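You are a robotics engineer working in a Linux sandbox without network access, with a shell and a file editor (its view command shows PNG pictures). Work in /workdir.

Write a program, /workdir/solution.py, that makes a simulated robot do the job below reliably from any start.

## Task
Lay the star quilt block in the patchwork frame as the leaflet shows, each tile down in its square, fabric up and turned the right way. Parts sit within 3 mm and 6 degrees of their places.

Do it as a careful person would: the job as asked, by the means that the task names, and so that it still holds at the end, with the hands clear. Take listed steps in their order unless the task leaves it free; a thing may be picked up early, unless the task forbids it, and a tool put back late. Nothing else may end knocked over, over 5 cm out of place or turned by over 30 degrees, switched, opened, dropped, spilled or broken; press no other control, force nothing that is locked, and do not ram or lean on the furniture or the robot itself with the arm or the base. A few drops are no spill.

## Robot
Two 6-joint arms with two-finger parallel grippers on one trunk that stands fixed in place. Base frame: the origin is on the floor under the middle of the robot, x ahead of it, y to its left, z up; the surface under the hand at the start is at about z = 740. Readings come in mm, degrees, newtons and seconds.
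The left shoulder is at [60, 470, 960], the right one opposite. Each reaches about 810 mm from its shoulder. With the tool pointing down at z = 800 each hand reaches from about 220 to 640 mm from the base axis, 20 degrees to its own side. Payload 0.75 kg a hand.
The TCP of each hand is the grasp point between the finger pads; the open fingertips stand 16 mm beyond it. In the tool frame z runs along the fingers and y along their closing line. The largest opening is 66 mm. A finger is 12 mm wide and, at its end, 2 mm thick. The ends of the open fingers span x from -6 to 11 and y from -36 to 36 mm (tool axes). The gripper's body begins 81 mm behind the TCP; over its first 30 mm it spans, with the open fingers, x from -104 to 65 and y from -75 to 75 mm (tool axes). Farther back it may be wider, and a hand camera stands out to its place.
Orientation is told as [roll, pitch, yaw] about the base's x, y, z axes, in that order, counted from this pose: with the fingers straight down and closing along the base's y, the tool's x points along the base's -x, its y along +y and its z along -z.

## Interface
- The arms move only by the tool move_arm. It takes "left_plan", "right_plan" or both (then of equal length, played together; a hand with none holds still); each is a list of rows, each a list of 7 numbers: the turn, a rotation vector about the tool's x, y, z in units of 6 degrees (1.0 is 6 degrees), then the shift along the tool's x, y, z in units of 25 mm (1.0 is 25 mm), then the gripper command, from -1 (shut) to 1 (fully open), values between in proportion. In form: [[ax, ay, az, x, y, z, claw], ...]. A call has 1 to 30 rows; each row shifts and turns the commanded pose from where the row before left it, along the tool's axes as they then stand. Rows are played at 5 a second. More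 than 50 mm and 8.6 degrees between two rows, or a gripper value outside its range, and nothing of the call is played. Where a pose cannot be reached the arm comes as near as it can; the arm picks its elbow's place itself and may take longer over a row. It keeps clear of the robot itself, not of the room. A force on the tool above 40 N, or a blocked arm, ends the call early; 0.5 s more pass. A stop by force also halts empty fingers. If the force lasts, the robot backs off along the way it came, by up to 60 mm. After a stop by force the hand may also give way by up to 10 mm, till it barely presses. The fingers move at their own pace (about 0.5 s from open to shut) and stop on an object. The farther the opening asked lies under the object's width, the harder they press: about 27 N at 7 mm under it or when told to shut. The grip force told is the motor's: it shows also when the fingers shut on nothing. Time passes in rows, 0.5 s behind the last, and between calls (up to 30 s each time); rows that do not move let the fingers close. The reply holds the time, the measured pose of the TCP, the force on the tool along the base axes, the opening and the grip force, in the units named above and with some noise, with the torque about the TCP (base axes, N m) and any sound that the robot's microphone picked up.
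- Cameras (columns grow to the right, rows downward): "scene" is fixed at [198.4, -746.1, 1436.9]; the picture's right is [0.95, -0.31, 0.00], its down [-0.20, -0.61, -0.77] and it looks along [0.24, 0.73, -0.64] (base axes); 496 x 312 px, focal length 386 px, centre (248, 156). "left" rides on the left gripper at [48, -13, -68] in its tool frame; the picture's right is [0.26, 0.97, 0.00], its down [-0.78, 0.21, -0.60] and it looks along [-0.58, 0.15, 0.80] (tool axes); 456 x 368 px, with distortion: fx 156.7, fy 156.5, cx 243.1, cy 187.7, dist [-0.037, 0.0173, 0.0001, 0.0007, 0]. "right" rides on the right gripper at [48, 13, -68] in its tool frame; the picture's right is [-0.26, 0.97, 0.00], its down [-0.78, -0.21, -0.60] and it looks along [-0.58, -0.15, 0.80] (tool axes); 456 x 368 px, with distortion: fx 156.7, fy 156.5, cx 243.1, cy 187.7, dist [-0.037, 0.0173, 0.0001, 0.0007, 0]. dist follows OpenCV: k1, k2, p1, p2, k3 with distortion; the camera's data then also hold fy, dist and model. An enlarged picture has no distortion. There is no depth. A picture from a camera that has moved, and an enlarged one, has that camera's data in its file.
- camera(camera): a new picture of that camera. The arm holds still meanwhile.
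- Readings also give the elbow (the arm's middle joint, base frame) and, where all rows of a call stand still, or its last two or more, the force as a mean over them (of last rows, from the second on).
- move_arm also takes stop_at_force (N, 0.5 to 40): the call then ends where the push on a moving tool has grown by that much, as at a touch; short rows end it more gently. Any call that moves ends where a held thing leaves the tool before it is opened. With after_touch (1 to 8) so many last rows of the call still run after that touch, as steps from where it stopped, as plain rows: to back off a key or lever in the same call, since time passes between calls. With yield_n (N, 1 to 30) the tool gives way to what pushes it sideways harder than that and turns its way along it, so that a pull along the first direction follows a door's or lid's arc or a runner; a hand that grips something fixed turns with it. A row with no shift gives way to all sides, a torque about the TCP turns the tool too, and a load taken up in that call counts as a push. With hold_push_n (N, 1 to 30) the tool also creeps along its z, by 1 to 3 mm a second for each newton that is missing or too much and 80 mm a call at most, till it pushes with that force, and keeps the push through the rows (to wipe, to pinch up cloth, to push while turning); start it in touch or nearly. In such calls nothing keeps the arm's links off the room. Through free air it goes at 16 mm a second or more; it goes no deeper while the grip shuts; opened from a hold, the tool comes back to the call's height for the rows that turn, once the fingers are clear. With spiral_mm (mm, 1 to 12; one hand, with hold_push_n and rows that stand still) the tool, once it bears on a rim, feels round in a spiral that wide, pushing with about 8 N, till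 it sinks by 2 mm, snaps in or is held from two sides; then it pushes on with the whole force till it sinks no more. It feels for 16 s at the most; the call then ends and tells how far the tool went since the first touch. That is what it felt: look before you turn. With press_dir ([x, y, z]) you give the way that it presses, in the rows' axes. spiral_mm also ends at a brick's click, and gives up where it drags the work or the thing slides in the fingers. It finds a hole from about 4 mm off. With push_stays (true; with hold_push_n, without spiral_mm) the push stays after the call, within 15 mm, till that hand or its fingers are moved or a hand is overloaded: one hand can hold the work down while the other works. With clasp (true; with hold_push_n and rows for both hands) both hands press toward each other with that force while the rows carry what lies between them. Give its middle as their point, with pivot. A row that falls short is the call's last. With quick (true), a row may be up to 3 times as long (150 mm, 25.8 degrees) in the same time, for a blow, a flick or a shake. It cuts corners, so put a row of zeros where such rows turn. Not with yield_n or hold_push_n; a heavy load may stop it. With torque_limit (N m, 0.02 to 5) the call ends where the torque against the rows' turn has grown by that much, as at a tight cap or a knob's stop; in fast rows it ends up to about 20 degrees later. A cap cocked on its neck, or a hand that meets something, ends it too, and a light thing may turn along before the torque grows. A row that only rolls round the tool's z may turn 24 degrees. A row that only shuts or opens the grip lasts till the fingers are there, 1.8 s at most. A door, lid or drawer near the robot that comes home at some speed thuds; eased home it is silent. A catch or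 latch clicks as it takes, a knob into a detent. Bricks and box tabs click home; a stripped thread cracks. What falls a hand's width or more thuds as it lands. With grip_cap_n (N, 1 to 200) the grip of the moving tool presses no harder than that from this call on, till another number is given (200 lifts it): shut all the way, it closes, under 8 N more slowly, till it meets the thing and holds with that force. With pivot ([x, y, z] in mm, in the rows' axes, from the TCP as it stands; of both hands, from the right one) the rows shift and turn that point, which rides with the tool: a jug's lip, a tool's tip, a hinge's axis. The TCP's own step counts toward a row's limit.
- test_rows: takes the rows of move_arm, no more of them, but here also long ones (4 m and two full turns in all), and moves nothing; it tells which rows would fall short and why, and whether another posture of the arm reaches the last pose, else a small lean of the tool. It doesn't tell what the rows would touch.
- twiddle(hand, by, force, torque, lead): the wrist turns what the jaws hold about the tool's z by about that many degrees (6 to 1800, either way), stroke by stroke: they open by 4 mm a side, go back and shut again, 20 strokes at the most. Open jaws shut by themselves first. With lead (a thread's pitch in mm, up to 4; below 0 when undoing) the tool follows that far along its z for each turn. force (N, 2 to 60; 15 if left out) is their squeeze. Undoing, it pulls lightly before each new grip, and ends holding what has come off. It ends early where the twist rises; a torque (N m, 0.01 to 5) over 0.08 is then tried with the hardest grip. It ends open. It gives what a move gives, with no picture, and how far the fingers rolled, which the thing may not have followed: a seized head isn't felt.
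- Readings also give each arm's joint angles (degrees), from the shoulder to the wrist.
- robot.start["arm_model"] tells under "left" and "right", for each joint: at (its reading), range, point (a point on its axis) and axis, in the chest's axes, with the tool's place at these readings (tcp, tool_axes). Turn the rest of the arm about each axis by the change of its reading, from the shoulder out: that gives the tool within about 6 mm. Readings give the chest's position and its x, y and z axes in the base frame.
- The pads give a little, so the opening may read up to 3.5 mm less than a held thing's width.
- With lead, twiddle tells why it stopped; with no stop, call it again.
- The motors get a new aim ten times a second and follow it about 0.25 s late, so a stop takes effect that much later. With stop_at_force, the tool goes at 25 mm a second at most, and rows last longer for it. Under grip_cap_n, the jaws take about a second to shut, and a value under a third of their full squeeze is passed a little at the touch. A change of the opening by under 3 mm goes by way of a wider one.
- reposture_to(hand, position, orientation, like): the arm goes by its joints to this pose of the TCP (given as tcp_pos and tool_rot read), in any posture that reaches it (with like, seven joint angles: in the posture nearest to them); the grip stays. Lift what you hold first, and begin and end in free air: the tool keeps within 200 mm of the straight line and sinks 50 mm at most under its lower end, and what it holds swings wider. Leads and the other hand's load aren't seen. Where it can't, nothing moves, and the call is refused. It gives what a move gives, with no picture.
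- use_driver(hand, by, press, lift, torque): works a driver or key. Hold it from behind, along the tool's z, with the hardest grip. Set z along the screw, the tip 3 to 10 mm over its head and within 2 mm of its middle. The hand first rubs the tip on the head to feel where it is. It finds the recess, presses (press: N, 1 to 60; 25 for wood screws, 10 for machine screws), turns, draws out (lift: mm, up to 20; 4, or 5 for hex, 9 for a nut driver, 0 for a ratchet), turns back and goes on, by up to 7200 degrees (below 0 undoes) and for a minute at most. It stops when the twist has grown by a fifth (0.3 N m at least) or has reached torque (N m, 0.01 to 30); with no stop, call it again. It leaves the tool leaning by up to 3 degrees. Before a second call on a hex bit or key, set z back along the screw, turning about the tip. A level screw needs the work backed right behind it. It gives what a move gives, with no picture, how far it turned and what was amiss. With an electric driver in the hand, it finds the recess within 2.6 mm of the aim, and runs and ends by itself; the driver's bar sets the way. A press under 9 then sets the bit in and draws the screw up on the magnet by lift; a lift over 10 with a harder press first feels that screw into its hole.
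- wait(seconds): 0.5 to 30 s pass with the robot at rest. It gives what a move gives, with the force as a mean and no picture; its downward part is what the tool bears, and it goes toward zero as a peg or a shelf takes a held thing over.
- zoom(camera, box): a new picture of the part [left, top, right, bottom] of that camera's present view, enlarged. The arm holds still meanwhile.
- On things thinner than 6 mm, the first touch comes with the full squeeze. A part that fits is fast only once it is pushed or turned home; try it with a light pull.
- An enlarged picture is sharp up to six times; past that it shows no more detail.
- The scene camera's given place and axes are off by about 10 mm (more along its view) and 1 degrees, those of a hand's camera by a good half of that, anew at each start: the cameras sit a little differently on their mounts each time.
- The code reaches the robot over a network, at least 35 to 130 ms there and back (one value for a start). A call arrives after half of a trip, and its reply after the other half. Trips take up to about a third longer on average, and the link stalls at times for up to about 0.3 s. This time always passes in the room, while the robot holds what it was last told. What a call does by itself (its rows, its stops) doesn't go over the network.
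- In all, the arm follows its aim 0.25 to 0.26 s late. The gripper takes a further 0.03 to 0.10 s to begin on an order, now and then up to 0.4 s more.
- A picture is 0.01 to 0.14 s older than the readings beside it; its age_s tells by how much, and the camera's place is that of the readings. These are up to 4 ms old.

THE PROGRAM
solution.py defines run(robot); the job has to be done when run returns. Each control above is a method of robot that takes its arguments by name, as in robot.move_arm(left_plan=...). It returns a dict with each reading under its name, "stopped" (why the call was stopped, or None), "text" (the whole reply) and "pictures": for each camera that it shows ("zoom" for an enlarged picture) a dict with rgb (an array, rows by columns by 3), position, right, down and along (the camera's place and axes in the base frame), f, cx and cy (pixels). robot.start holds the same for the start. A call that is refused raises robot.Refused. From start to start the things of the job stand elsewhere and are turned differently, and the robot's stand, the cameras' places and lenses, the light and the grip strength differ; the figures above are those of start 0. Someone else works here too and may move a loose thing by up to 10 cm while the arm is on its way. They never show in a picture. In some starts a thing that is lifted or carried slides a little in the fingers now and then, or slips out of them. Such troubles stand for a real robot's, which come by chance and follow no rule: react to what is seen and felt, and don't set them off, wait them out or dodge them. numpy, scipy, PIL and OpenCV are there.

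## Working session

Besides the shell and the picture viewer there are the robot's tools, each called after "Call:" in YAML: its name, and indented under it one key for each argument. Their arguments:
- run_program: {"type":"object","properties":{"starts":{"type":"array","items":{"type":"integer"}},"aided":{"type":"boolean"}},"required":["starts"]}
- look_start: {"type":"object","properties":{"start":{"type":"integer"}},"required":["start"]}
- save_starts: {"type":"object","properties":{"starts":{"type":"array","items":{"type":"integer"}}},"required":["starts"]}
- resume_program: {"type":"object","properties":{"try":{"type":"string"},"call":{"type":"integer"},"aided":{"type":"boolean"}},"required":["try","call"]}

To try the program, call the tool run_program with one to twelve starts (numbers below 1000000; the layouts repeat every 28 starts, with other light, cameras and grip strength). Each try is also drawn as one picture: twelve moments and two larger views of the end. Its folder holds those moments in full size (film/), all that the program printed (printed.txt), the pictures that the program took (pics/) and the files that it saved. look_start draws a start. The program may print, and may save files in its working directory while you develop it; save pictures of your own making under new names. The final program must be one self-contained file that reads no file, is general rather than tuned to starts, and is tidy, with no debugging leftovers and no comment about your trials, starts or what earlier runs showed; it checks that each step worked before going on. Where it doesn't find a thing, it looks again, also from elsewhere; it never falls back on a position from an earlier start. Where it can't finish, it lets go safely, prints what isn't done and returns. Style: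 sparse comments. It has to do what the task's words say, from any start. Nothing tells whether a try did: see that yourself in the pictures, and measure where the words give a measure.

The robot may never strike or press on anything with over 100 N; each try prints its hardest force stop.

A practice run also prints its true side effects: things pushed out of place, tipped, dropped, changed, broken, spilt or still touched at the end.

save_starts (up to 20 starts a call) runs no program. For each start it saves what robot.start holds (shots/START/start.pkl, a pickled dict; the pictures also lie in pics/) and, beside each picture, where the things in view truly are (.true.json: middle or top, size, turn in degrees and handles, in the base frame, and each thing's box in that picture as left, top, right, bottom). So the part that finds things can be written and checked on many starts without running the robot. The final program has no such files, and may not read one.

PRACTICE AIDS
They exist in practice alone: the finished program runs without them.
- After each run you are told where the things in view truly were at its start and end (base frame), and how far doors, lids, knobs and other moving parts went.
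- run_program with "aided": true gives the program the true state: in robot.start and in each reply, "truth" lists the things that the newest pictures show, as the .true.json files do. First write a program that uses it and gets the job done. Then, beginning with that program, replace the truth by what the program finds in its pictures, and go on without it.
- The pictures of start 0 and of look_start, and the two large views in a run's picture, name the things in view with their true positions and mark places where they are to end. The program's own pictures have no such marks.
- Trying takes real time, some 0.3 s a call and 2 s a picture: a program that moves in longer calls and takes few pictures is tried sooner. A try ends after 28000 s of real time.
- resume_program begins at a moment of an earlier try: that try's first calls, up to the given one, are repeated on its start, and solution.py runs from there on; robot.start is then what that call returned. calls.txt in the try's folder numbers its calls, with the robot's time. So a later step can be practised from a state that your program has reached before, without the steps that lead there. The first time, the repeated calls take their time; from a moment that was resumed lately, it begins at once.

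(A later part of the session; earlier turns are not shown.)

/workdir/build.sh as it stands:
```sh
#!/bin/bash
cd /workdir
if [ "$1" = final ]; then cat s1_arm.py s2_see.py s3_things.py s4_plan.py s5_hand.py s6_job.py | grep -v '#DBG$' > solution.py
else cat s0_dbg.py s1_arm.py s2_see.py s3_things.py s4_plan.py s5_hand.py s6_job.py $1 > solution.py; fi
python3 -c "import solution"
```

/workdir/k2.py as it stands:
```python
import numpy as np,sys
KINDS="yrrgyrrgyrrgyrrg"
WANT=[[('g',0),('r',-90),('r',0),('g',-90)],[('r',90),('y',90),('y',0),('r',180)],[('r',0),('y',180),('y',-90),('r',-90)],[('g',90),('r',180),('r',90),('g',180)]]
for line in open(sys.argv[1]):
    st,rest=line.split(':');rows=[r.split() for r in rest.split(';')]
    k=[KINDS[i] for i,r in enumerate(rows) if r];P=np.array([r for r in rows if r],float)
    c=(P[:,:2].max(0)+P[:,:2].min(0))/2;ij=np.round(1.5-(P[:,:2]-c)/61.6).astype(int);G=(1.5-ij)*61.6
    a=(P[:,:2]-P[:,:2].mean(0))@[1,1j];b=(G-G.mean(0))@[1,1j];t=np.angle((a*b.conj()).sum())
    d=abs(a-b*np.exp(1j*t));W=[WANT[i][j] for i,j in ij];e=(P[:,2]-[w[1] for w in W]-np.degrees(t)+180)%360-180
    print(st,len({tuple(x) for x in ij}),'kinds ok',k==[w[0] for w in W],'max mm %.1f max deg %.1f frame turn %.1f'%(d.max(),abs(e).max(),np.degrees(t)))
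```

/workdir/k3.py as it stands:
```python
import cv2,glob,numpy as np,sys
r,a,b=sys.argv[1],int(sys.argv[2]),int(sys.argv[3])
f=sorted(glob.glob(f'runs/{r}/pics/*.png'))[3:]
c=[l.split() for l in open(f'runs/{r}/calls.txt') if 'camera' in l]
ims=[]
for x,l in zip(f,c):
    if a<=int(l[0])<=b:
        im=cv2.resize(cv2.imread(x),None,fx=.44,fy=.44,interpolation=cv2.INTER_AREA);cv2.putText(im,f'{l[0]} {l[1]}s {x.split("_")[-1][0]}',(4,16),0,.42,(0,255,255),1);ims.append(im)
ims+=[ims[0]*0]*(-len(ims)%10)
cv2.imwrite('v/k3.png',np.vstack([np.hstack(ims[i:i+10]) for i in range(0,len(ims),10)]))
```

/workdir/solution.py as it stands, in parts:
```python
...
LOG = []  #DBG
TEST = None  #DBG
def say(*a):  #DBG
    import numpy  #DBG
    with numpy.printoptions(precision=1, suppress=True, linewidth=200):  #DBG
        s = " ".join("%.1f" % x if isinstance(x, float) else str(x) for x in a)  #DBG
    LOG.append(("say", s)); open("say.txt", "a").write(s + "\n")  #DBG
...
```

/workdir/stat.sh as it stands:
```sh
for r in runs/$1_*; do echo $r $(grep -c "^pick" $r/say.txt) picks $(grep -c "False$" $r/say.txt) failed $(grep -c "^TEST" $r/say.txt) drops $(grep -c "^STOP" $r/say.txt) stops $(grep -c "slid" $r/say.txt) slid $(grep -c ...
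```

```bash
cd /workdir && bash stat.sh 026; grep -v "^new\|^  seat\|^  lay" runs/026_start185/say.txt | cut -c1-110 | head -14; echo; grep -B3 -A4 "NOT SEATED" runs/026_start191/say.txt | cut -c1-140
```

```text
runs/026_start185 17 picks 0 failed 0 drops 0 stops 0 slid 0 gone 0 putback 0 notseated 0 notseen 0 noframe 0 push tiles [4 8 4]
runs/026_start191 16 picks 0 failed 0 drops 0 stops 0 slid 0 gone 0 putback 1 notseated 0 notseen 0 noframe 1 push tiles [4 8 4]
frame [534.5  21.5] 24 22 0.6 0.9
tiles [4 8 4]
pick right 0 [ 578.  -169.5] 90.0 9.0 0.0 [-0.2  0.1 -0.7  0.4  0.3  0.1] w 47.1 True
pick right 0 [ 526.3 -307.7] 180.0 36.0 10.0 [-0.3  0.  -0.1  0.5  1.8 -0.3] w 47.0 True
pick left 0 [497.5 212.2] 270.0 9.0 0.0 [ 0.3  0.1 -0.3  0.7 -1.2 -0.5] w 47.0 True
pick left 0 [577.4 212.5] 0.0 27.0 10.0 [ 0.4  0.1  0.3 -1.5  0.4 -0. ] w 46.8 True
pick right 0 [ 681.7 -170.6] 0.0 36.0 0.0 [-0.  -0.3  0.3 -0.9 -0.1  1.4] w 47.0 True
pick right 1 [ 497.4 -169.6] 0.0 36.0 10.0 [ 0.1 -0.   0.  -0.2 -1.1  0.7] w 47.0 True
pick left 1 [416.5 276. ] 90.0 36.0 10.0 [-0.1  0.4 -0.1  1.2  0.1 -0.9] w 46.8 True
pick left 1 [417.2 211.9] 270.0 0.0 0.0 [-0.   0.3  0.   1.1  1.1 -0.7] w 46.9 True
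pick left 1 [726.3 293.8] 180.0 36.0 10.0 [-5.9 -0.5  7.9 -0.6  0.5 -1.7] w 49.6 True
pick left 1 [577.5 294.6] 180.0 0.0 0.0 [ 0.  -0.1 -0.   0.8  0.3 -0. ] w 46.9 True
pick right 1 [ 417.5 -169.6] 270.0 9.0 0.0 [-0.3  0.1 -0.1  1.2 -0.1 -0.9] w 47.0 True
pick right 1 [ 456.2 -265.2] 270.0 27.0 0.0 [ 0.1  0.1  0.1  0.3 -0.6 -0.4] w 47.0 True

  lay 0 tip 0 [  0.4  -0.1  -0.1  -0.1  -0.1 -17.6]
  lay 1 tip 0 [ 0.3 -0.1  0.1  0.3 -0.7  1.1]
  seat 11 [-0.3 -2.5  0.   0.1  0.1  1.1] up 2.3 1.00 2 turn 0.0
  NOT SEATED
push right 1 [499.3 -68.3 767.1] [ 0.3 -0.2 -0. ] 0.3 10.0
  pressed [-0.1 -0.2  0.1  1.   0.1 -1.2] [-9.3, -8.9, 10.8]
  seat 11 [-0.4  0.   0.2  0.8 -1.  -0.1] up 0.0 1.00 2 turn 0.0
pick right 1 [ 410.3 -176.2] 180.0 18.0 0.0 [ 0.1  0.  -0.   1.   0.6  1. ] w 46.9 True
```

```bash
cd /workdir && ./build.sh final && awk 'length>120{print FILENAME":"FNR": "length}' solution.py; grep -c "DBG\|say(\|LOG\|TEST\|open(" solution.py; mkdir -p v/027 && cp s[0-6]_*.py solution.py v/027/
```

```text
0
```

Call:
run_program:
  starts: [199,200,201,202,205,206,208,209,213,218,220,223]

```text
start 199: the program ran to its end; ended at 866 s after 464 calls; force stops 0; side effects: none; picture: runs/027_start199/film.png
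truly, at the start (base frame, mm): yellow and black patch tile middle [525.0, 210.0, 750.0], turned -180.0 degrees; red and white patch tile middle [330.0, -153.0, 750.0], turned 87.0 degrees; red and white patch tile middle [414.0, -259.0, 750.0], turned 66.0 degrees; green dotted patch tile middle [326.0, -261.0, 750.0], turned 138.0 degrees; yellow and black patch tile middle [445.0, 210.0, 750.0], turned -90.0 degrees; red and white patch tile middle [412.0, -158.0, 750.0], turned 127.0 degrees; red and white patch tile middle [518.0, 336.0, 750.0], turned 133.0 degrees; green dotted patch tile middle [445.0, 292.0, 750.0], turned 88.0 degrees; yellow and black patch tile middle [607.0, -157.0, 750.0], turned 167.0 degrees; red and white patch tile middle [364.0, 362.0, 750.0], turned 164.0 degrees; red and white patch tile middle [614.0, -260.0, 750.0], turned 140.0 degrees; green dotted patch tile middle [605.0, 210.0, 750.0], turned 92.0 degrees; yellow and black patch tile middle [525.0, -170.0, 750.0], turned 177.0 degrees; red and white patch tile middle [632.0, 362.0, 750.0], turned 131.0 degrees; red and white patch tile middle [365.0, 210.0, 750.0], turned 87.0 degrees; green dotted patch tile middle [511.0, -275.0, 750.0], turned -104.0 degrees
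truly, at the end (base frame, mm): yellow and black patch tile middle [512.0, 51.0, 758.0], turned 90.0 degrees; red and white patch tile middle [451.0, -71.0, 758.0], turned -90.0 degrees; red and white patch tile middle [512.0, -71.0, 758.0], turned 180.0 degrees; green dotted patch tile middle [574.0, -71.0, 758.0], turned -90.0 degrees; yellow and black patch tile middle [513.0, -10.0, 758.0], turned 0.0 degrees; red and white patch tile middle [574.0, -10.0, 758.0], turned 0.0 degrees; red and white patch tile middle [389.0, 51.0, 758.0], turned -180.0 degrees; green dotted patch tile middle [573.0, 112.0, 758.0], turned 0.0 degrees; yellow and black patch tile middle [451.0, 51.0, 758.0], turned -180.0 degrees; red and white patch tile middle [574.0, 51.0, 758.0], turned -90.0 degrees; red and white patch tile middle [390.0, -10.0, 758.0], turned 89.0 degrees; green dotted patch tile middle [390.0, 112.0, 758.0], turned 90.0 degrees; yellow and black patch tile middle [451.0, -10.0, 758.0], turned -90.0 degrees; red and white patch tile middle [451.0, 113.0, 758.0], turned 0.0 degrees; red and white patch tile middle [512.0, 113.0, 758.0], turned 90.0 degrees; green dotted patch tile middle [390.0, -72.0, 758.0], turned -180.0 degrees

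start 200: the program ran to its end; ended at 935 s after 501 calls; force stops 0; side effects: none; picture: runs/027_start200/film.png
truly, at the start (base frame, mm): yellow and black patch tile middle [525.0, 160.0, 750.0], turned -180.0 degrees; red and white patch tile middle [368.0, -253.0, 750.0], turned 4.0 degrees; red and white patch tile middle [445.0, -302.0, 750.0], turned 177.0 degrees; green dotted patch tile middle [370.0, -336.0, 750.0], turned 148.0 degrees; yellow and black patch tile middle [445.0, 160.0, 750.0], turned -90.0 degrees; red and white patch tile middle [445.0, -220.0, 750.0], turned 93.0 degrees; red and white patch tile middle [525.0, 242.0, 750.0], turned -176.0 degrees; green dotted patch tile middle [445.0, 242.0, 750.0], turned 88.0 degrees; yellow and black patch tile middle [626.0, -202.0, 750.0], turned 98.0 degrees; red and white patch tile middle [350.0, 209.0, 750.0], turned 121.0 degrees; red and white patch tile middle [631.0, -299.0, 750.0], turned -161.0 degrees; green dotted patch tile middle [605.0, 160.0, 750.0], turned 92.0 degrees; yellow and black patch tile middle [521.0, -201.0, 750.0], turned 90.0 degrees; red and white patch tile middle [604.0, 326.0, 750.0], turned 33.0 degrees; red and white patch tile middle [312.0, 124.0, 750.0], turned 2.0 degrees; green dotted patch tile middle [525.0, -302.0, 750.0], turned 3.0 degrees
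truly, at the end (base frame, mm): yellow and black patch tile middle [511.0, 1.0, 758.0], turned 90.0 degrees; red and white patch tile middle [389.0, -61.0, 758.0], turned 90.0 degrees; red and white patch tile middle [511.0, -122.0, 758.0], turned -180.0 degrees; green dotted patch tile middle [389.0, -122.0, 758.0], turned -180.0 degrees; yellow and black patch tile middle [450.0, -61.0, 758.0], turned -90.0 degrees; red and white patch tile middle [573.0, -61.0, 758.0], turned 0.0 degrees; red and white patch tile middle [450.0, 62.0, 758.0], turned 0.0 degrees; green dotted patch tile middle [572.0, 62.0, 758.0], turned 0.0 degrees; yellow and black patch tile middle [450.0, 1.0, 758.0], turned -180.0 degrees; red and white patch tile middle [572.0, 1.0, 758.0], turned -90.0 degrees; red and white patch tile middle [450.0, -121.0, 758.0], turned -90.0 degrees; green dotted patch tile middle [389.0, 62.0, 758.0], turned 90.0 degrees; yellow and black patch tile middle [511.0, -60.0, 758.0], turned 0.0 degrees; red and white patch tile middle [511.0, 62.0, 758.0], turned 90.0 degrees; red and white patch tile middle [389.0, 0.0, 758.0], turned -180.0 degrees; green dotted patch tile middle [572.0, -122.0, 758.0], turned -90.0 degrees

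start 201: the program ran to its end; ended at 927 s after 505 calls; force stops 0; side effects: none; picture: runs/027_start201/film.png
truly, at the start (base frame, mm): yellow and black patch tile middle [525.0, 260.0, 750.0], turned -180.0 degrees; red and white patch tile middle [326.0, -143.0, 750.0], turned 77.0 degrees; red and white patch tile middle [443.0, -261.0, 750.0], turned -110.0 degrees; green dotted patch tile middle [333.0, -218.0, 750.0], turned 52.0 degrees; yellow and black patch tile middle [436.0, 269.0, 750.0], turned -56.0 degrees; red and white patch tile middle [440.0, -168.0, 750.0], turned 57.0 degrees; red and white patch tile middle [525.0, 375.0, 750.0], turned 41.0 degrees; green dotted patch tile middle [437.0, 368.0, 750.0], turned -17.0 degrees; yellow and black patch tile middle [615.0, -128.0, 750.0], turned -113.0 degrees; red and white patch tile middle [322.0, 335.0, 750.0], turned -162.0 degrees; red and white patch tile middle [671.0, -206.0, 750.0], turned -35.0 degrees; green dotted patch tile middle [628.0, 247.0, 750.0], turned -59.0 degrees; yellow and black patch tile middle [525.0, -120.0, 750.0], turned 177.0 degrees; red and white patch tile middle [634.0, 365.0, 750.0], turned -33.0 degrees; red and white patch tile middle [365.0, 260.0, 750.0], turned 87.0 degrees; green dotted patch tile middle [555.0, -280.0, 750.0], turned -81.0 degrees
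truly, at the end (base frame, mm): yellow and black patch tile middle [511.0, 101.0, 758.0], turned 90.0 degrees; red and white patch tile middle [511.0, 163.0, 758.0], turned 90.0 degrees; red and white patch tile middle [389.0, 40.0, 758.0], turned 90.0 degrees; green dotted patch tile middle [572.0, -22.0, 758.0], turned -90.0 degrees; yellow and black patch tile middle [450.0, 101.0, 758.0], turned -180.0 degrees; red and white patch tile middle [511.0, -21.0, 758.0], turned -180.0 degrees; red and white patch tile middle [450.0, 162.0, 758.0], turned 0.0 degrees; green dotted patch tile middle [388.0, 163.0, 758.0], turned 90.0 degrees; yellow and black patch tile middle [511.0, 40.0, 758.0], turned 0.0 degrees; red and white patch tile middle [572.0, 40.0, 758.0], turned 0.0 degrees; red and white patch tile middle [451.0, -22.0, 758.0], turned -90.0 degrees; green dotted patch tile middle [572.0, 163.0, 758.0], turned 0.0 degrees; yellow and black patch tile middle [450.0, 40.0, 758.0], turned -90.0 degrees; red and white patch tile middle [573.0, 102.0, 758.0], turned -90.0 degrees; red and white patch tile middle [389.0, 101.0, 758.0], turned -180.0 degrees; green dotted patch tile middle [389.0, -21.0, 758.0], turned -180.0 degrees

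start 202: the program ran to its end; ended at 889 s after 472 calls; force stops 0; side effects: none; picture: runs/027_start202/film.png
truly, at the start (base frame, mm): yellow and black patch tile middle [525.0, 160.0, 750.0], turned -180.0 degrees; red and white patch tile middle [340.0, -245.0, 750.0], turned 0.0 degrees; red and white patch tile middle [426.0, -307.0, 750.0], turned -73.0 degrees; green dotted patch tile middle [317.0, -323.0, 750.0], turned 79.0 degrees; yellow and black patch tile middle [445.0, 160.0, 750.0], turned -90.0 degrees; red and white patch tile middle [445.0, -220.0, 750.0], turned 93.0 degrees; red and white patch tile middle [542.0, 304.0, 750.0], turned 178.0 degrees; green dotted patch tile middle [439.0, 296.0, 750.0], turned -117.0 degrees; yellow and black patch tile middle [605.0, -220.0, 750.0], turned 0.0 degrees; red and white patch tile middle [336.0, 294.0, 750.0], turned 178.0 degrees; red and white patch tile middle [618.0, -361.0, 750.0], turned 161.0 degrees; green dotted patch tile middle [629.0, 161.0, 750.0], turned 40.0 degrees; yellow and black patch tile middle [525.0, -220.0, 750.0], turned 177.0 degrees; red and white patch tile middle [639.0, 249.0, 750.0], turned 153.0 degrees; red and white patch tile middle [339.0, 166.0, 750.0], turned -129.0 degrees; green dotted patch tile middle [516.0, -342.0, 750.0], turned -114.0 degrees
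truly, at the end (base frame, mm): yellow and black patch tile middle [452.0, 0.0, 758.0], turned 180.0 degrees; red and white patch tile middle [574.0, 0.0, 758.0], turned -90.0 degrees; red and white patch tile middle [451.0, -122.0, 758.0], turned -90.0 degrees; green dotted patch tile middle [574.0, -122.0, 758.0], turned -89.0 degrees; yellow and black patch tile middle [513.0, 1.0, 758.0], turned 90.0 degrees; red and white patch tile middle [574.0, -60.0, 758.0], turned 0.0 degrees; red and white patch tile middle [452.0, 62.0, 758.0], turned 0.0 degrees; green dotted patch tile middle [574.0, 62.0, 758.0], turned 0.0 degrees; yellow and black patch tile middle [513.0, -61.0, 758.0], turned 1.0 degrees; red and white patch tile middle [390.0, 1.0, 758.0], turned -180.0 degrees; red and white patch tile middle [513.0, -122.0, 758.0], turned 180.0 degrees; green dotted patch tile middle [390.0, 61.0, 758.0], turned 90.0 degrees; yellow and black patch tile middle [452.0, -60.0, 758.0], turned -90.0 degrees; red and white patch tile middle [513.0, 62.0, 758.0], turned 90.0 degrees; red and white patch tile middle [390.0, -60.0, 758.0], turned 90.0 degrees; green dotted patch tile middle [390.0, -122.0, 758.0], turned -180.0 degrees

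start 205: the program ran to its end; ended at 885 s after 470 calls; force stops 0; side effects: none; picture: runs/027_start205/film.png
truly, at the start (base frame, mm): yellow and black patch tile middle [525.0, 210.0, 750.0], turned -180.0 degrees; red and white patch tile middle [365.0, -170.0, 750.0], turned 1.0 degrees; red and white patch tile middle [492.0, -334.0, 750.0], turned -168.0 degrees; green dotted patch tile middle [363.0, -326.0, 750.0], turned -140.0 degrees; yellow and black patch tile middle [445.0, 210.0, 750.0], turned -90.0 degrees; red and white patch tile middle [444.0, -153.0, 750.0], turned -21.0 degrees; red and white patch tile middle [525.0, 292.0, 750.0], turned -176.0 degrees; green dotted patch tile middle [452.0, 325.0, 750.0], turned -179.0 degrees; yellow and black patch tile middle [588.0, -150.0, 750.0], turned -178.0 degrees; red and white patch tile middle [365.0, 292.0, 750.0], turned 89.0 degrees; red and white patch tile middle [617.0, -329.0, 750.0], turned -32.0 degrees; green dotted patch tile middle [605.0, 210.0, 750.0], turned 92.0 degrees; yellow and black patch tile middle [525.0, -170.0, 750.0], turned 177.0 degrees; red and white patch tile middle [705.0, 315.0, 747.0], turned -97.0 degrees; red and white patch tile middle [353.0, 220.0, 750.0], turned 107.0 degrees; green dotted patch tile middle [538.0, -248.0, 750.0], turned 78.0 degrees
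truly, at the end (base frame, mm): yellow and black patch tile middle [512.0, 51.0, 758.0], turned 90.0 degrees; red and white patch tile middle [389.0, -10.0, 758.0], turned 90.0 degrees; red and white patch tile middle [512.0, -71.0, 758.0], turned -180.0 degrees; green dotted patch tile middle [573.0, -71.0, 758.0], turned -90.0 degrees; yellow and black patch tile middle [512.0, -10.0, 758.0], turned 0.0 degrees; red and white patch tile middle [451.0, -71.0, 758.0], turned -90.0 degrees; red and white patch tile middle [389.0, 51.0, 758.0], turned 180.0 degrees; green dotted patch tile middle [389.0, 112.0, 758.0], turned 90.0 degrees; yellow and black patch tile middle [451.0, -10.0, 758.0], turned -90.0 degrees; red and white patch tile middle [451.0, 112.0, 758.0], turned 0.0 degrees; red and white patch tile middle [573.0, -10.0, 758.0], turned 0.0 degrees; green dotted patch tile middle [573.0, 113.0, 758.0], turned 1.0 degrees; yellow and black patch tile middle [450.0, 51.0, 758.0], turned -180.0 degrees; red and white patch tile middle [573.0, 51.0, 758.0], turned -90.0 degrees; red and white patch tile middle [512.0, 113.0, 758.0], turned 90.0 degrees; green dotted patch tile middle [389.0, -71.0, 758.0], turned -180.0 degrees

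start 206: the program ran to its end; ended at 875 s after 469 calls; force stops 0; side effects: none; picture: runs/027_start206/film.png
truly, at the start (base frame, mm): yellow and black patch tile middle [525.0, 260.0, 750.0], turned -180.0 degrees; red and white patch tile middle [321.0, -118.0, 750.0], turned -141.0 degrees; red and white patch tile middle [469.0, -288.0, 750.0], turned 17.0 degrees; green dotted patch tile middle [320.0, -219.0, 750.0], turned 85.0 degrees; yellow and black patch tile middle [445.0, 260.0, 750.0], turned -90.0 degrees; red and white patch tile middle [436.0, -167.0, 750.0], turned 113.0 degrees; red and white patch tile middle [535.0, 350.0, 750.0], turned 30.0 degrees; green dotted patch tile middle [445.0, 342.0, 750.0], turned 88.0 degrees; yellow and black patch tile middle [605.0, -120.0, 750.0], turned 0.0 degrees; red and white patch tile middle [331.0, 351.0, 750.0], turned -124.0 degrees; red and white patch tile middle [676.0, -221.0, 750.0], turned -59.0 degrees; green dotted patch tile middle [634.0, 247.0, 750.0], turned 73.0 degrees; yellow and black patch tile middle [523.0, -135.0, 750.0], turned 165.0 degrees; red and white patch tile middle [626.0, 331.0, 750.0], turned -103.0 degrees; red and white patch tile middle [315.0, 238.0, 750.0], turned -170.0 degrees; green dotted patch tile middle [558.0, -277.0, 750.0], turned 36.0 degrees
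truly, at the end (base frame, mm): yellow and black patch tile middle [512.0, 100.0, 758.0], turned 90.0 degrees; red and white patch tile middle [573.0, 100.0, 758.0], turned -90.0 degrees; red and white patch tile middle [512.0, -23.0, 758.0], turned -180.0 degrees; green dotted patch tile middle [574.0, -23.0, 758.0], turned -89.0 degrees; yellow and black patch tile middle [451.0, 99.0, 758.0], turned -180.0 degrees; red and white patch tile middle [390.0, 39.0, 758.0], turned 90.0 degrees; red and white patch tile middle [389.0, 100.0, 758.0], turned -180.0 degrees; green dotted patch tile middle [389.0, 161.0, 758.0], turned 90.0 degrees; yellow and black patch tile middle [512.0, 38.0, 758.0], turned 0.0 degrees; red and white patch tile middle [573.0, 39.0, 758.0], turned 0.0 degrees; red and white patch tile middle [451.0, -23.0, 758.0], turned -90.0 degrees; green dotted patch tile middle [572.0, 162.0, 758.0], turned 0.0 degrees; yellow and black patch tile middle [451.0, 39.0, 758.0], turned -90.0 degrees; red and white patch tile middle [511.0, 161.0, 758.0], turned 90.0 degrees; red and white patch tile middle [451.0, 161.0, 758.0], turned 0.0 degrees; green dotted patch tile middle [390.0, -23.0, 758.0], turned 180.0 degrees

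start 208: the program ran to its end; ended at 893 s after 459 calls; force stops 0; side effects: none; picture: runs/027_start208/film.png
truly, at the start (base frame, mm): yellow and black patch tile middle [525.0, 160.0, 750.0], turned -180.0 degrees; red and white patch tile middle [317.0, -222.0, 750.0], turned -114.0 degrees; red and white patch tile middle [445.0, -302.0, 750.0], turned 177.0 degrees; green dotted patch tile middle [365.0, -302.0, 750.0], turned 2.0 degrees; yellow and black patch tile middle [459.0, 139.0, 750.0], turned 9.0 degrees; red and white patch tile middle [445.0, -220.0, 750.0], turned 93.0 degrees; red and white patch tile middle [546.0, 334.0, 750.0], turned -122.0 degrees; green dotted patch tile middle [495.0, 240.0, 750.0], turned -17.0 degrees; yellow and black patch tile middle [605.0, -220.0, 750.0], turned 0.0 degrees; red and white patch tile middle [366.0, 266.0, 750.0], turned -121.0 degrees; red and white patch tile middle [647.0, -316.0, 750.0], turned 84.0 degrees; green dotted patch tile middle [605.0, 160.0, 750.0], turned 92.0 degrees; yellow and black patch tile middle [529.0, -234.0, 750.0], turned 15.0 degrees; red and white patch tile middle [680.0, 230.0, 750.0], turned -75.0 degrees; red and white patch tile middle [381.0, 144.0, 750.0], turned -8.0 degrees; green dotted patch tile middle [525.0, -302.0, 750.0], turned 3.0 degrees
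truly, at the end (base frame, mm): yellow and black patch tile middle [511.0, 2.0, 758.0], turned 90.0 degrees; red and white patch tile middle [390.0, -60.0, 758.0], turned 91.0 degrees; red and white patch tile middle [513.0, -121.0, 758.0], turned -180.0 degrees; yellow and black patch tile middle [451.0, 1.0, 758.0], turned -180.0 degrees; red and white patch tile middle [451.0, -121.0, 758.0], turned -90.0 degrees; red and white patch tile middle [512.0, 62.0, 758.0], turned 90.0 degrees; green dotted patch tile middle [389.0, 62.0, 758.0], turned 90.0 degrees; yellow and black patch tile middle [512.0, -60.0, 758.0], turned 0.0 degrees; red and white patch tile middle [389.0, 1.0, 758.0], turned 180.0 degrees; red and white patch tile middle [574.0, -60.0, 758.0], turned 0.0 degrees; green dotted patch tile middle [573.0, 63.0, 758.0], turned 0.0 degrees; yellow and black patch tile middle [451.0, -60.0, 758.0], turned -90.0 degrees; red and white patch tile middle [573.0, 2.0, 758.0], turned -90.0 degrees; red and white patch tile middle [450.0, 63.0, 758.0], turned 0.0 degrees; green dotted patch tile middle [390.0, -121.0, 758.0], turned 180.0 degrees; red fabric middle [664.0, -573.0, 761.0], its own corners [[726.0, -625.0, 754.0], [672.0, -479.0, 743.0], [664.0, -615.0, 785.0], [642.0, -732.0, 741.0]], 20% lying open

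start 209: the program ran to its end; ended at 947 s after 499 calls; force stops 0; side effects: none; picture: runs/027_start209/film.png
truly, at the start (base frame, mm): yellow and black patch tile middle [525.0, 160.0, 750.0], turned -180.0 degrees; red and white patch tile middle [365.0, -220.0, 750.0], turned 1.0 degrees; red and white patch tile middle [445.0, -302.0, 750.0], turned 177.0 degrees; green dotted patch tile middle [365.0, -302.0, 750.0], turned 2.0 degrees; yellow and black patch tile middle [445.0, 160.0, 750.0], turned -90.0 degrees; red and white patch tile middle [441.0, -234.0, 750.0], turned 9.0 degrees; red and white patch tile middle [541.0, 290.0, 750.0], turned -174.0 degrees; green dotted patch tile middle [401.0, 330.0, 750.0], turned -32.0 degrees; yellow and black patch tile middle [602.0, -236.0, 750.0], turned -88.0 degrees; red and white patch tile middle [339.0, 236.0, 750.0], turned 178.0 degrees; red and white patch tile middle [605.0, -302.0, 750.0], turned 178.0 degrees; green dotted patch tile middle [588.0, 165.0, 750.0], turned 84.0 degrees; yellow and black patch tile middle [527.0, -204.0, 750.0], turned -71.0 degrees; red and white patch tile middle [650.0, 265.0, 750.0], turned 7.0 degrees; red and white patch tile middle [365.0, 160.0, 750.0], turned 87.0 degrees; green dotted patch tile middle [525.0, -302.0, 750.0], turned 3.0 degrees
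truly, at the end (base frame, mm): yellow and black patch tile middle [451.0, 1.0, 758.0], turned 180.0 degrees; red and white patch tile middle [573.0, 0.0, 758.0], turned -90.0 degrees; red and white patch tile middle [573.0, -62.0, 758.0], turned 0.0 degrees; green dotted patch tile middle [390.0, -122.0, 758.0], turned 180.0 degrees; yellow and black patch tile middle [512.0, 0.0, 758.0], turned 89.0 degrees; red and white patch tile middle [450.0, -122.0, 758.0], turned -90.0 degrees; red and white patch tile middle [513.0, 61.0, 758.0], turned 90.0 degrees; green dotted patch tile middle [574.0, 61.0, 758.0], turned 0.0 degrees; yellow and black patch tile middle [451.0, -60.0, 758.0], turned -90.0 degrees; red and white patch tile middle [451.0, 62.0, 758.0], turned 0.0 degrees; red and white patch tile middle [512.0, -123.0, 758.0], turned 180.0 degrees; green dotted patch tile middle [390.0, 62.0, 758.0], turned 90.0 degrees; yellow and black patch tile middle [512.0, -61.0, 758.0], turned -1.0 degrees; red and white patch tile middle [389.0, -61.0, 758.0], turned 90.0 degrees; red and white patch tile middle [390.0, 1.0, 758.0], turned 180.0 degrees; green dotted patch tile middle [573.0, -122.0, 758.0], turned -90.0 degrees

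start 213: the program ran to its end; ended at 922 s after 473 calls; force stops 0; side effects: none; picture: runs/027_start213/film.png
truly, at the start (base frame, mm): yellow and black patch tile middle [575.0, 210.0, 750.0], turned -180.0 degrees; red and white patch tile middle [415.0, -170.0, 750.0], turned 1.0 degrees; red and white patch tile middle [453.0, -269.0, 750.0], turned 0.0 degrees; green dotted patch tile middle [372.0, -255.0, 750.0], turned 15.0 degrees; yellow and black patch tile middle [495.0, 210.0, 750.0], turned -90.0 degrees; red and white patch tile middle [495.0, -170.0, 750.0], turned 93.0 degrees; red and white patch tile middle [575.0, 292.0, 750.0], turned -176.0 degrees; green dotted patch tile middle [495.0, 292.0, 750.0], turned 88.0 degrees; yellow and black patch tile middle [678.0, -171.0, 750.0], turned -145.0 degrees; red and white patch tile middle [415.0, 273.0, 750.0], turned 89.0 degrees; red and white patch tile middle [695.0, -340.0, 750.0], turned -96.0 degrees; green dotted patch tile middle [655.0, 210.0, 750.0], turned 92.0 degrees; yellow and black patch tile middle [575.0, -170.0, 750.0], turned 177.0 degrees; red and white patch tile middle [722.0, 291.0, 750.0], turned 165.0 degrees; red and white patch tile middle [415.0, 210.0, 750.0], turned 87.0 degrees; green dotted patch tile middle [621.0, -265.0, 750.0], turned 28.0 degrees
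truly, at the end (base frame, mm): yellow and black patch tile middle [562.0, 51.0, 758.0], turned 90.0 degrees; red and white patch tile middle [563.0, -72.0, 758.0], turned 180.0 degrees; red and white patch tile middle [440.0, -11.0, 758.0], turned 90.0 degrees; green dotted patch tile middle [624.0, -72.0, 758.0], turned -90.0 degrees; yellow and black patch tile middle [501.0, 50.0, 758.0], turned -180.0 degrees; red and white patch tile middle [623.0, -10.0, 758.0], turned 0.0 degrees; red and white patch tile middle [501.0, 112.0, 758.0], turned 0.0 degrees; green dotted patch tile middle [624.0, 112.0, 758.0], turned 0.0 degrees; yellow and black patch tile middle [501.0, -10.0, 758.0], turned -90.0 degrees; red and white patch tile middle [624.0, 50.0, 758.0], turned -90.0 degrees; red and white patch tile middle [501.0, -72.0, 758.0], turned -90.0 degrees; green dotted patch tile middle [440.0, 112.0, 758.0], turned 90.0 degrees; yellow and black patch tile middle [562.0, -11.0, 758.0], turned 0.0 degrees; red and white patch tile middle [563.0, 112.0, 758.0], turned 90.0 degrees; red and white patch tile middle [440.0, 51.0, 758.0], turned -180.0 degrees; green dotted patch tile middle [440.0, -72.0, 758.0], turned -180.0 degrees

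start 218: the program ran to its end; ended at 837 s after 447 calls; force stops 0; side effects: none; picture: runs/027_start218/film.png
truly, at the start (base frame, mm): yellow and black patch tile middle [519.0, 187.0, 750.0], turned -78.0 degrees; red and white patch tile middle [325.0, -222.0, 750.0], turned -46.0 degrees; red and white patch tile middle [445.0, -302.0, 750.0], turned 177.0 degrees; green dotted patch tile middle [365.0, -302.0, 750.0], turned 2.0 degrees; yellow and black patch tile middle [445.0, 160.0, 750.0], turned -90.0 degrees; red and white patch tile middle [445.0, -220.0, 750.0], turned 93.0 degrees; red and white patch tile middle [561.0, 285.0, 750.0], turned -21.0 degrees; green dotted patch tile middle [470.0, 287.0, 750.0], turned 109.0 degrees; yellow and black patch tile middle [639.0, -201.0, 750.0], turned -90.0 degrees; red and white patch tile middle [361.0, 297.0, 750.0], turned 135.0 degrees; red and white patch tile middle [625.0, -315.0, 750.0], turned -109.0 degrees; green dotted patch tile middle [634.0, 177.0, 750.0], turned 105.0 degrees; yellow and black patch tile middle [520.0, -200.0, 750.0], turned 175.0 degrees; red and white patch tile middle [664.0, 268.0, 750.0], turned 94.0 degrees; red and white patch tile middle [317.0, 176.0, 750.0], turned 86.0 degrees; green dotted patch tile middle [536.0, -345.0, 750.0], turned -116.0 degrees
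truly, at the end (base frame, mm): yellow and black patch tile middle [450.0, 2.0, 758.0], turned -180.0 degrees; red and white patch tile middle [389.0, -60.0, 758.0], turned 90.0 degrees; green dotted patch tile middle [389.0, -121.0, 758.0], turned 180.0 degrees; yellow and black patch tile middle [511.0, 2.0, 758.0], turned 91.0 degrees; red and white patch tile middle [573.0, -59.0, 758.0], turned 0.0 degrees; red and white patch tile middle [573.0, 2.0, 758.0], turned -90.0 degrees; green dotted patch tile middle [389.0, 63.0, 758.0], turned 90.0 degrees; yellow and black patch tile middle [512.0, -60.0, 758.0], turned 0.0 degrees; red and white patch tile middle [389.0, 1.0, 758.0], turned -180.0 degrees; red and white patch tile middle [451.0, -121.0, 758.0], turned -89.0 degrees; green dotted patch tile middle [572.0, 63.0, 758.0], turned 0.0 degrees; yellow and black patch tile middle [450.0, -60.0, 758.0], turned -90.0 degrees; red and white patch tile middle [450.0, 63.0, 758.0], turned 0.0 degrees; red and white patch tile middle [511.0, 63.0, 758.0], turned 90.0 degrees; green dotted patch tile middle [573.0, -120.0, 758.0], turned -90.0 degrees; red fabric middle [664.0, -573.0, 761.0], its own corners [[726.0, -625.0, 754.0], [672.0, -479.0, 743.0], [664.0, -615.0, 785.0], [642.0, -731.0, 741.0]], 20% lying open

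start 220: the program ran to its end; ended at 1165 s after 622 calls; force stops 0; side effects: none; picture: runs/027_start220/film.png
truly, at the start (base frame, mm): yellow and black patch tile middle [475.0, 260.0, 750.0], turned -180.0 degrees; red and white patch tile middle [315.0, -120.0, 750.0], turned 1.0 degrees; red and white patch tile middle [395.0, -202.0, 750.0], turned 177.0 degrees; green dotted patch tile middle [315.0, -202.0, 750.0], turned 2.0 degrees; yellow and black patch tile middle [395.0, 260.0, 750.0], turned -90.0 degrees; red and white patch tile middle [395.0, -120.0, 750.0], turned 93.0 degrees; red and white patch tile middle [514.0, 349.0, 750.0], turned 72.0 degrees; green dotted patch tile middle [390.0, 371.0, 750.0], turned -88.0 degrees; yellow and black patch tile middle [560.0, -100.0, 750.0], turned 105.0 degrees; red and white patch tile middle [288.0, 422.0, 750.0], turned -16.0 degrees; red and white patch tile middle [567.0, -180.0, 750.0], turned 71.0 degrees; green dotted patch tile middle [589.0, 243.0, 750.0], turned 96.0 degrees; yellow and black patch tile middle [475.0, -120.0, 750.0], turned 177.0 degrees; red and white patch tile middle [633.0, 384.0, 749.0], turned -177.0 degrees; red and white patch tile middle [315.0, 260.0, 750.0], turned 87.0 degrees; green dotted patch tile middle [475.0, -202.0, 750.0], turned 3.0 degrees
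truly, at the end (base frame, mm): yellow and black patch tile middle [462.0, 39.0, 758.0], turned 0.0 degrees; red and white patch tile middle [401.0, 162.0, 758.0], turned 0.0 degrees; red and white patch tile middle [401.0, -22.0, 758.0], turned -90.0 degrees; green dotted patch tile middle [340.0, -22.0, 758.0], turned -180.0 degrees; yellow and black patch tile middle [462.0, 101.0, 758.0], turned 90.0 degrees; red and white patch tile middle [462.0, -22.0, 758.0], turned 180.0 degrees; red and white patch tile middle [340.0, 101.0, 758.0], turned 180.0 degrees; green dotted patch tile middle [524.0, 162.0, 758.0], turned 0.0 degrees; yellow and black patch tile middle [401.0, 101.0, 758.0], turned -180.0 degrees; red and white patch tile middle [462.0, 161.0, 758.0], turned 90.0 degrees; red and white patch tile middle [340.0, 40.0, 758.0], turned 90.0 degrees; green dotted patch tile middle [340.0, 162.0, 758.0], turned 90.0 degrees; yellow and black patch tile middle [401.0, 40.0, 758.0], turned -90.0 degrees; red and white patch tile middle [523.0, 101.0, 758.0], turned -90.0 degrees; red and white patch tile middle [524.0, 39.0, 758.0], turned -1.0 degrees; green dotted patch tile middle [524.0, -22.0, 758.0], turned -91.0 degrees

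start 223: the program ran to its end; ended at 909 s after 483 calls; force stops 0; side effects: none; picture: runs/027_start223/film.png
truly, at the start (base frame, mm): yellow and black patch tile middle [525.0, 210.0, 750.0], turned -180.0 degrees; red and white patch tile middle [330.0, -157.0, 750.0], turned 7.0 degrees; red and white patch tile middle [424.0, -274.0, 750.0], turned 127.0 degrees; green dotted patch tile middle [325.0, -298.0, 750.0], turned -160.0 degrees; yellow and black patch tile middle [445.0, 210.0, 750.0], turned -90.0 degrees; red and white patch tile middle [445.0, -170.0, 750.0], turned 93.0 degrees; red and white patch tile middle [525.0, 292.0, 750.0], turned -176.0 degrees; green dotted patch tile middle [407.0, 353.0, 750.0], turned 81.0 degrees; yellow and black patch tile middle [605.0, -170.0, 750.0], turned 0.0 degrees; red and white patch tile middle [319.0, 320.0, 750.0], turned 163.0 degrees; red and white patch tile middle [628.0, -278.0, 750.0], turned -36.0 degrees; green dotted patch tile middle [605.0, 210.0, 750.0], turned 92.0 degrees; yellow and black patch tile middle [525.0, -170.0, 750.0], turned 177.0 degrees; red and white patch tile middle [638.0, 284.0, 750.0], turned -165.0 degrees; red and white patch tile middle [357.0, 226.0, 750.0], turned 164.0 degrees; green dotted patch tile middle [551.0, -247.0, 750.0], turned -84.0 degrees
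truly, at the end (base frame, mm): yellow and black patch tile middle [451.0, 51.0, 758.0], turned -180.0 degrees; red and white patch tile middle [513.0, -72.0, 758.0], turned -180.0 degrees; red and white patch tile middle [450.0, -72.0, 758.0], turned -90.0 degrees; green dotted patch tile middle [573.0, -71.0, 758.0], turned -90.0 degrees; yellow and black patch tile middle [512.0, 51.0, 758.0], turned 90.0 degrees; red and white patch tile middle [389.0, -11.0, 758.0], turned 90.0 degrees; red and white patch tile middle [511.0, 112.0, 758.0], turned 90.0 degrees; green dotted patch tile middle [389.0, 112.0, 758.0], turned 90.0 degrees; yellow and black patch tile middle [512.0, -10.0, 758.0], turned 0.0 degrees; red and white patch tile middle [390.0, 51.0, 758.0], turned 180.0 degrees; red and white patch tile middle [573.0, -10.0, 758.0], turned 0.0 degrees; green dotted patch tile middle [573.0, 113.0, 758.0], turned 0.0 degrees; yellow and black patch tile middle [451.0, -11.0, 758.0], turned -90.0 degrees; red and white patch tile middle [573.0, 51.0, 758.0], turned -91.0 degrees; red and white patch tile middle [451.0, 112.0, 758.0], turned 0.0 degrees; green dotted patch tile middle [389.0, -72.0, 758.0], turned -180.0 degrees
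```

```bash
cd /workdir; cat > e027.txt <<'EOF'
199:512 51 90;451 -71 -90;512 -71 180;574 -71 -90;513 -10 0;574 -10 0;389 51 -180;573 112 0;451 51 -180;574 51 -90;390 -10 89;390 112 90;451 -10 -90;451 113 0;512 113 90;390 -72 -180
200:511 1 90;389 -61 90;511 -122 -180;389 -122 -180;450 -61 -90;573 -61 0;450 62 0;572 62 0;450 1 -180;572 1 -90;450 -121 -90;389 62 90;511 -60 0;511 62 90;389 0 -180;572 -122 -90
201:511 101 90;511 163 90;389 40 90;572 -22 -90;450 101 -180;511 -21 -180;450 162 0;388 163 90;511 40 0;572 40 0;451 -22 -90;572 163 0;450 40 -90;573 102 -90;389 101 -180;389 -21 -180
202:452 0 180;574 0 -90;451 -122 -90;574 -122 -89;513 1 90;574 -60 0;452 62 0;574 62 0;513 -61 1;390 1 -180;513 -122 180;390 61 90;452 -60 -90;513 62 90;390 -60 90;390 -122 -180
205:512 51 90;389 -10 90;512 -71 -180;573 -71 -90;512 -10 0;451 -71 -90;389 51 180;389 112 90;451 -10 -90;451 112 0;573 -10 0;573 113 1;450 51 -180;573 51 -90;512 113 90;389 -71 -180
206:512 100 90;573 100 -90;512 -23 -180;574 -23 -89;451 99 -180;390 39 90;389 100 -180;389 161 90;512 38 0;573 39 0;451 -23 -90;572 162 0;451 39 -90;511 161 90;451 161 0;390 -23 180
208:511 2 90;390 -60 91;513 -121 -180;;451 1 -180;451 -121 -90;512 62 90;389 62 90;512 -60 0;389 1 180;574 -60 0;573 63 0;451 -60 -90;573 2 -90;450 63 0;390 -121 180
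209:451 1 180;573 0 -90;573 -62 0;390 -122 180;512 0 89;450 -122 -90;513 61 90;574 61 0;451 -60 -90;451 62 0;512 -123 180;390 62 90;512 -61 -1;389 -61 90;390 1 180;573 -122 -90
213:562 51 90;563 -72 180;440 -11 90;624 -72 -90;501 50 -180;623 -10 0;501 112 0;624 112 0;501 -10 -90;624 50 -90;501 -72 -90;440 112 90;562 -11 0;563 112 90;440 51 -180;440 -72 -180
218:450 2 -180;389 -60 90;;389 -121 180;511 2 91;573 -59 0;573 2 -90;389 63 90;512 -60 0;389 1 -180;451 -121 -89;572 63 0;450 -60 -90;450 63 0;511 63 90;573 -120 -90
220:462 39 0;401 162 0;401 -22 -90;340 -22 -180;462 101 90;462 -22 180;340 101 180;524 162 0;401 101 -180;462 161 90;340 40 90;340 162 90;401 40 -90;523 101 -90;524 39 -1;524 -22 -91
223:451 51 -180;513 -72 -180;450 -72 -90;573 -71 -90;512 51 90;389 -11 90;511 112 90;389 112 90;512 -10 0;390 51 180;573 -10 0;573 113 0;451 -11 -90;573 51 -91;451 112 0;389 -72 -180
EOF
python3 k2.py e027.txt; for r in runs/027_*; do echo ${r#runs/} printed $(wc -c < $r/printed.txt) cams $(grep -c camera $r/calls.txt) repost $(grep reposture $r/calls.txt | cut -d' ' -f1 | tr '\n' ' '); done
python3 - <<'EOF'
import cv2,glob,numpy as np
rows=[]
for s in (208,218):
    f=sorted(glob.glob(f'runs/027_start{s}/pics/*.png'))[-6:]
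    f=[x for x in f if 'right' in x]
    rows.append(np.hstack([cv2.imread(x) for x in f[:3]]))
cv2.imwrite('v/k5.png',np.vstack(rows))
EOF
```

```text
199 16 kinds ok True max mm 1.5 max deg 1.1 frame turn 0.1
200 16 kinds ok True max mm 1.4 max deg 0.0 frame turn 0.0
201 16 kinds ok True max mm 1.2 max deg 0.1 frame turn 0.1
202 16 kinds ok True max mm 1.5 max deg 1.0 frame turn -0.0
205 16 kinds ok True max mm 1.2 max deg 0.9 frame turn 0.1
206 16 kinds ok True max mm 1.4 max deg 0.8 frame turn 0.2
208 15 kinds ok True max mm 1.3 max deg 0.8 frame turn 0.2
209 16 kinds ok True max mm 1.4 max deg 0.7 frame turn -0.3
213 16 kinds ok True max mm 1.5 max deg 0.0 frame turn -0.0
218 15 kinds ok True max mm 1.2 max deg 0.8 frame turn 0.2
220 16 kinds ok True max mm 1.5 max deg 1.0 frame turn -0.0
223 16 kinds ok True max mm 1.3 max deg 1.1 frame turn 0.1
027_start199 printed 0 cams 113 repost 1 2
027_start200 printed 0 cams 110 repost 1 2
027_start201 printed 0 cams 113 repost 1 2
027_start202 printed 0 cams 113 repost 1 2
027_start205 printed 0 cams 114 repost 1 2
027_start206 printed 0 cams 110 repost 1 2
027_start208 printed 0 cams 110 repost 1 2
027_start209 printed 0 cams 115 repost 1 2
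027_start213 printed 0 cams 113 repost 1 2
027_start218 printed 0 cams 110 repost 1 2
027_start220 printed 0 cams 134 repost 1 2
027_start223 printed 0 cams 114 repost 1 2
```

View /workdir/v/k5.png

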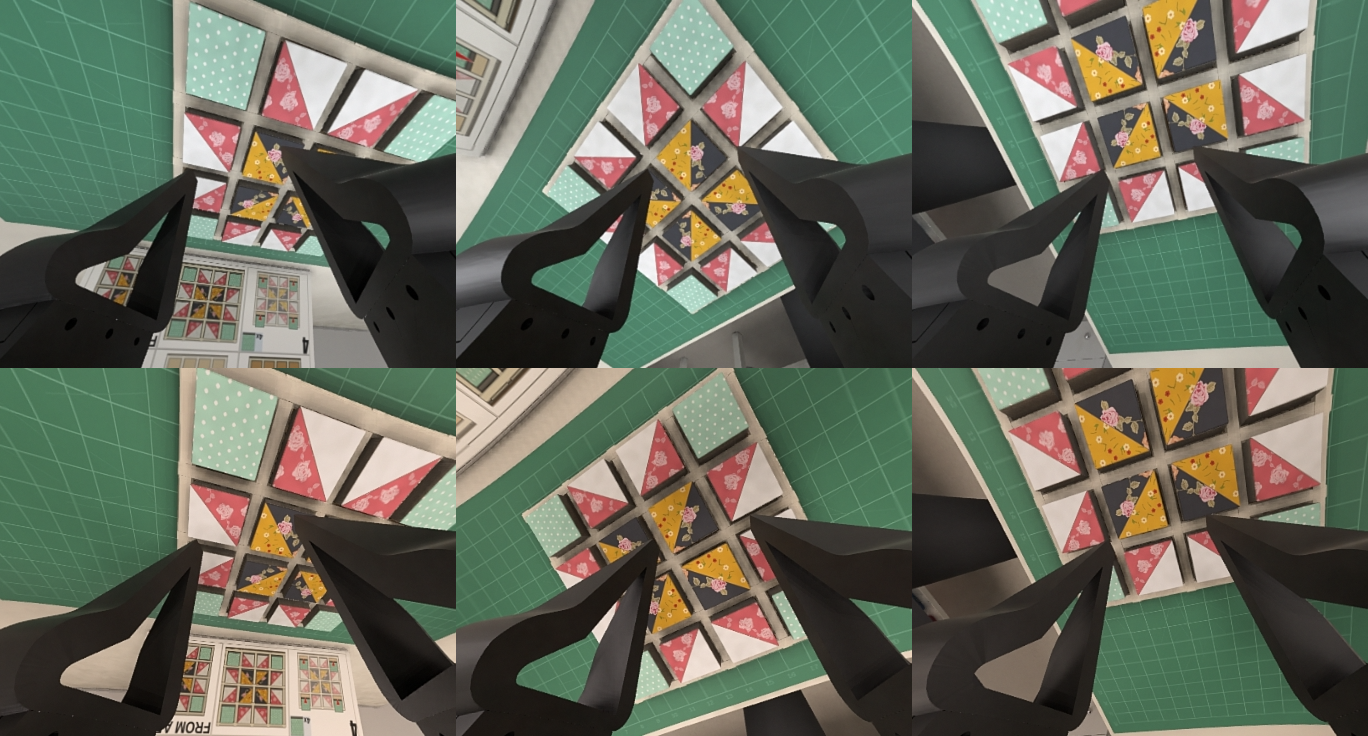

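```bash
cd /workdir; python3 k3.py 027_start220 50 610; cmp solution.py runs/027_start220/solution.py && echo same
```

```text
same
```

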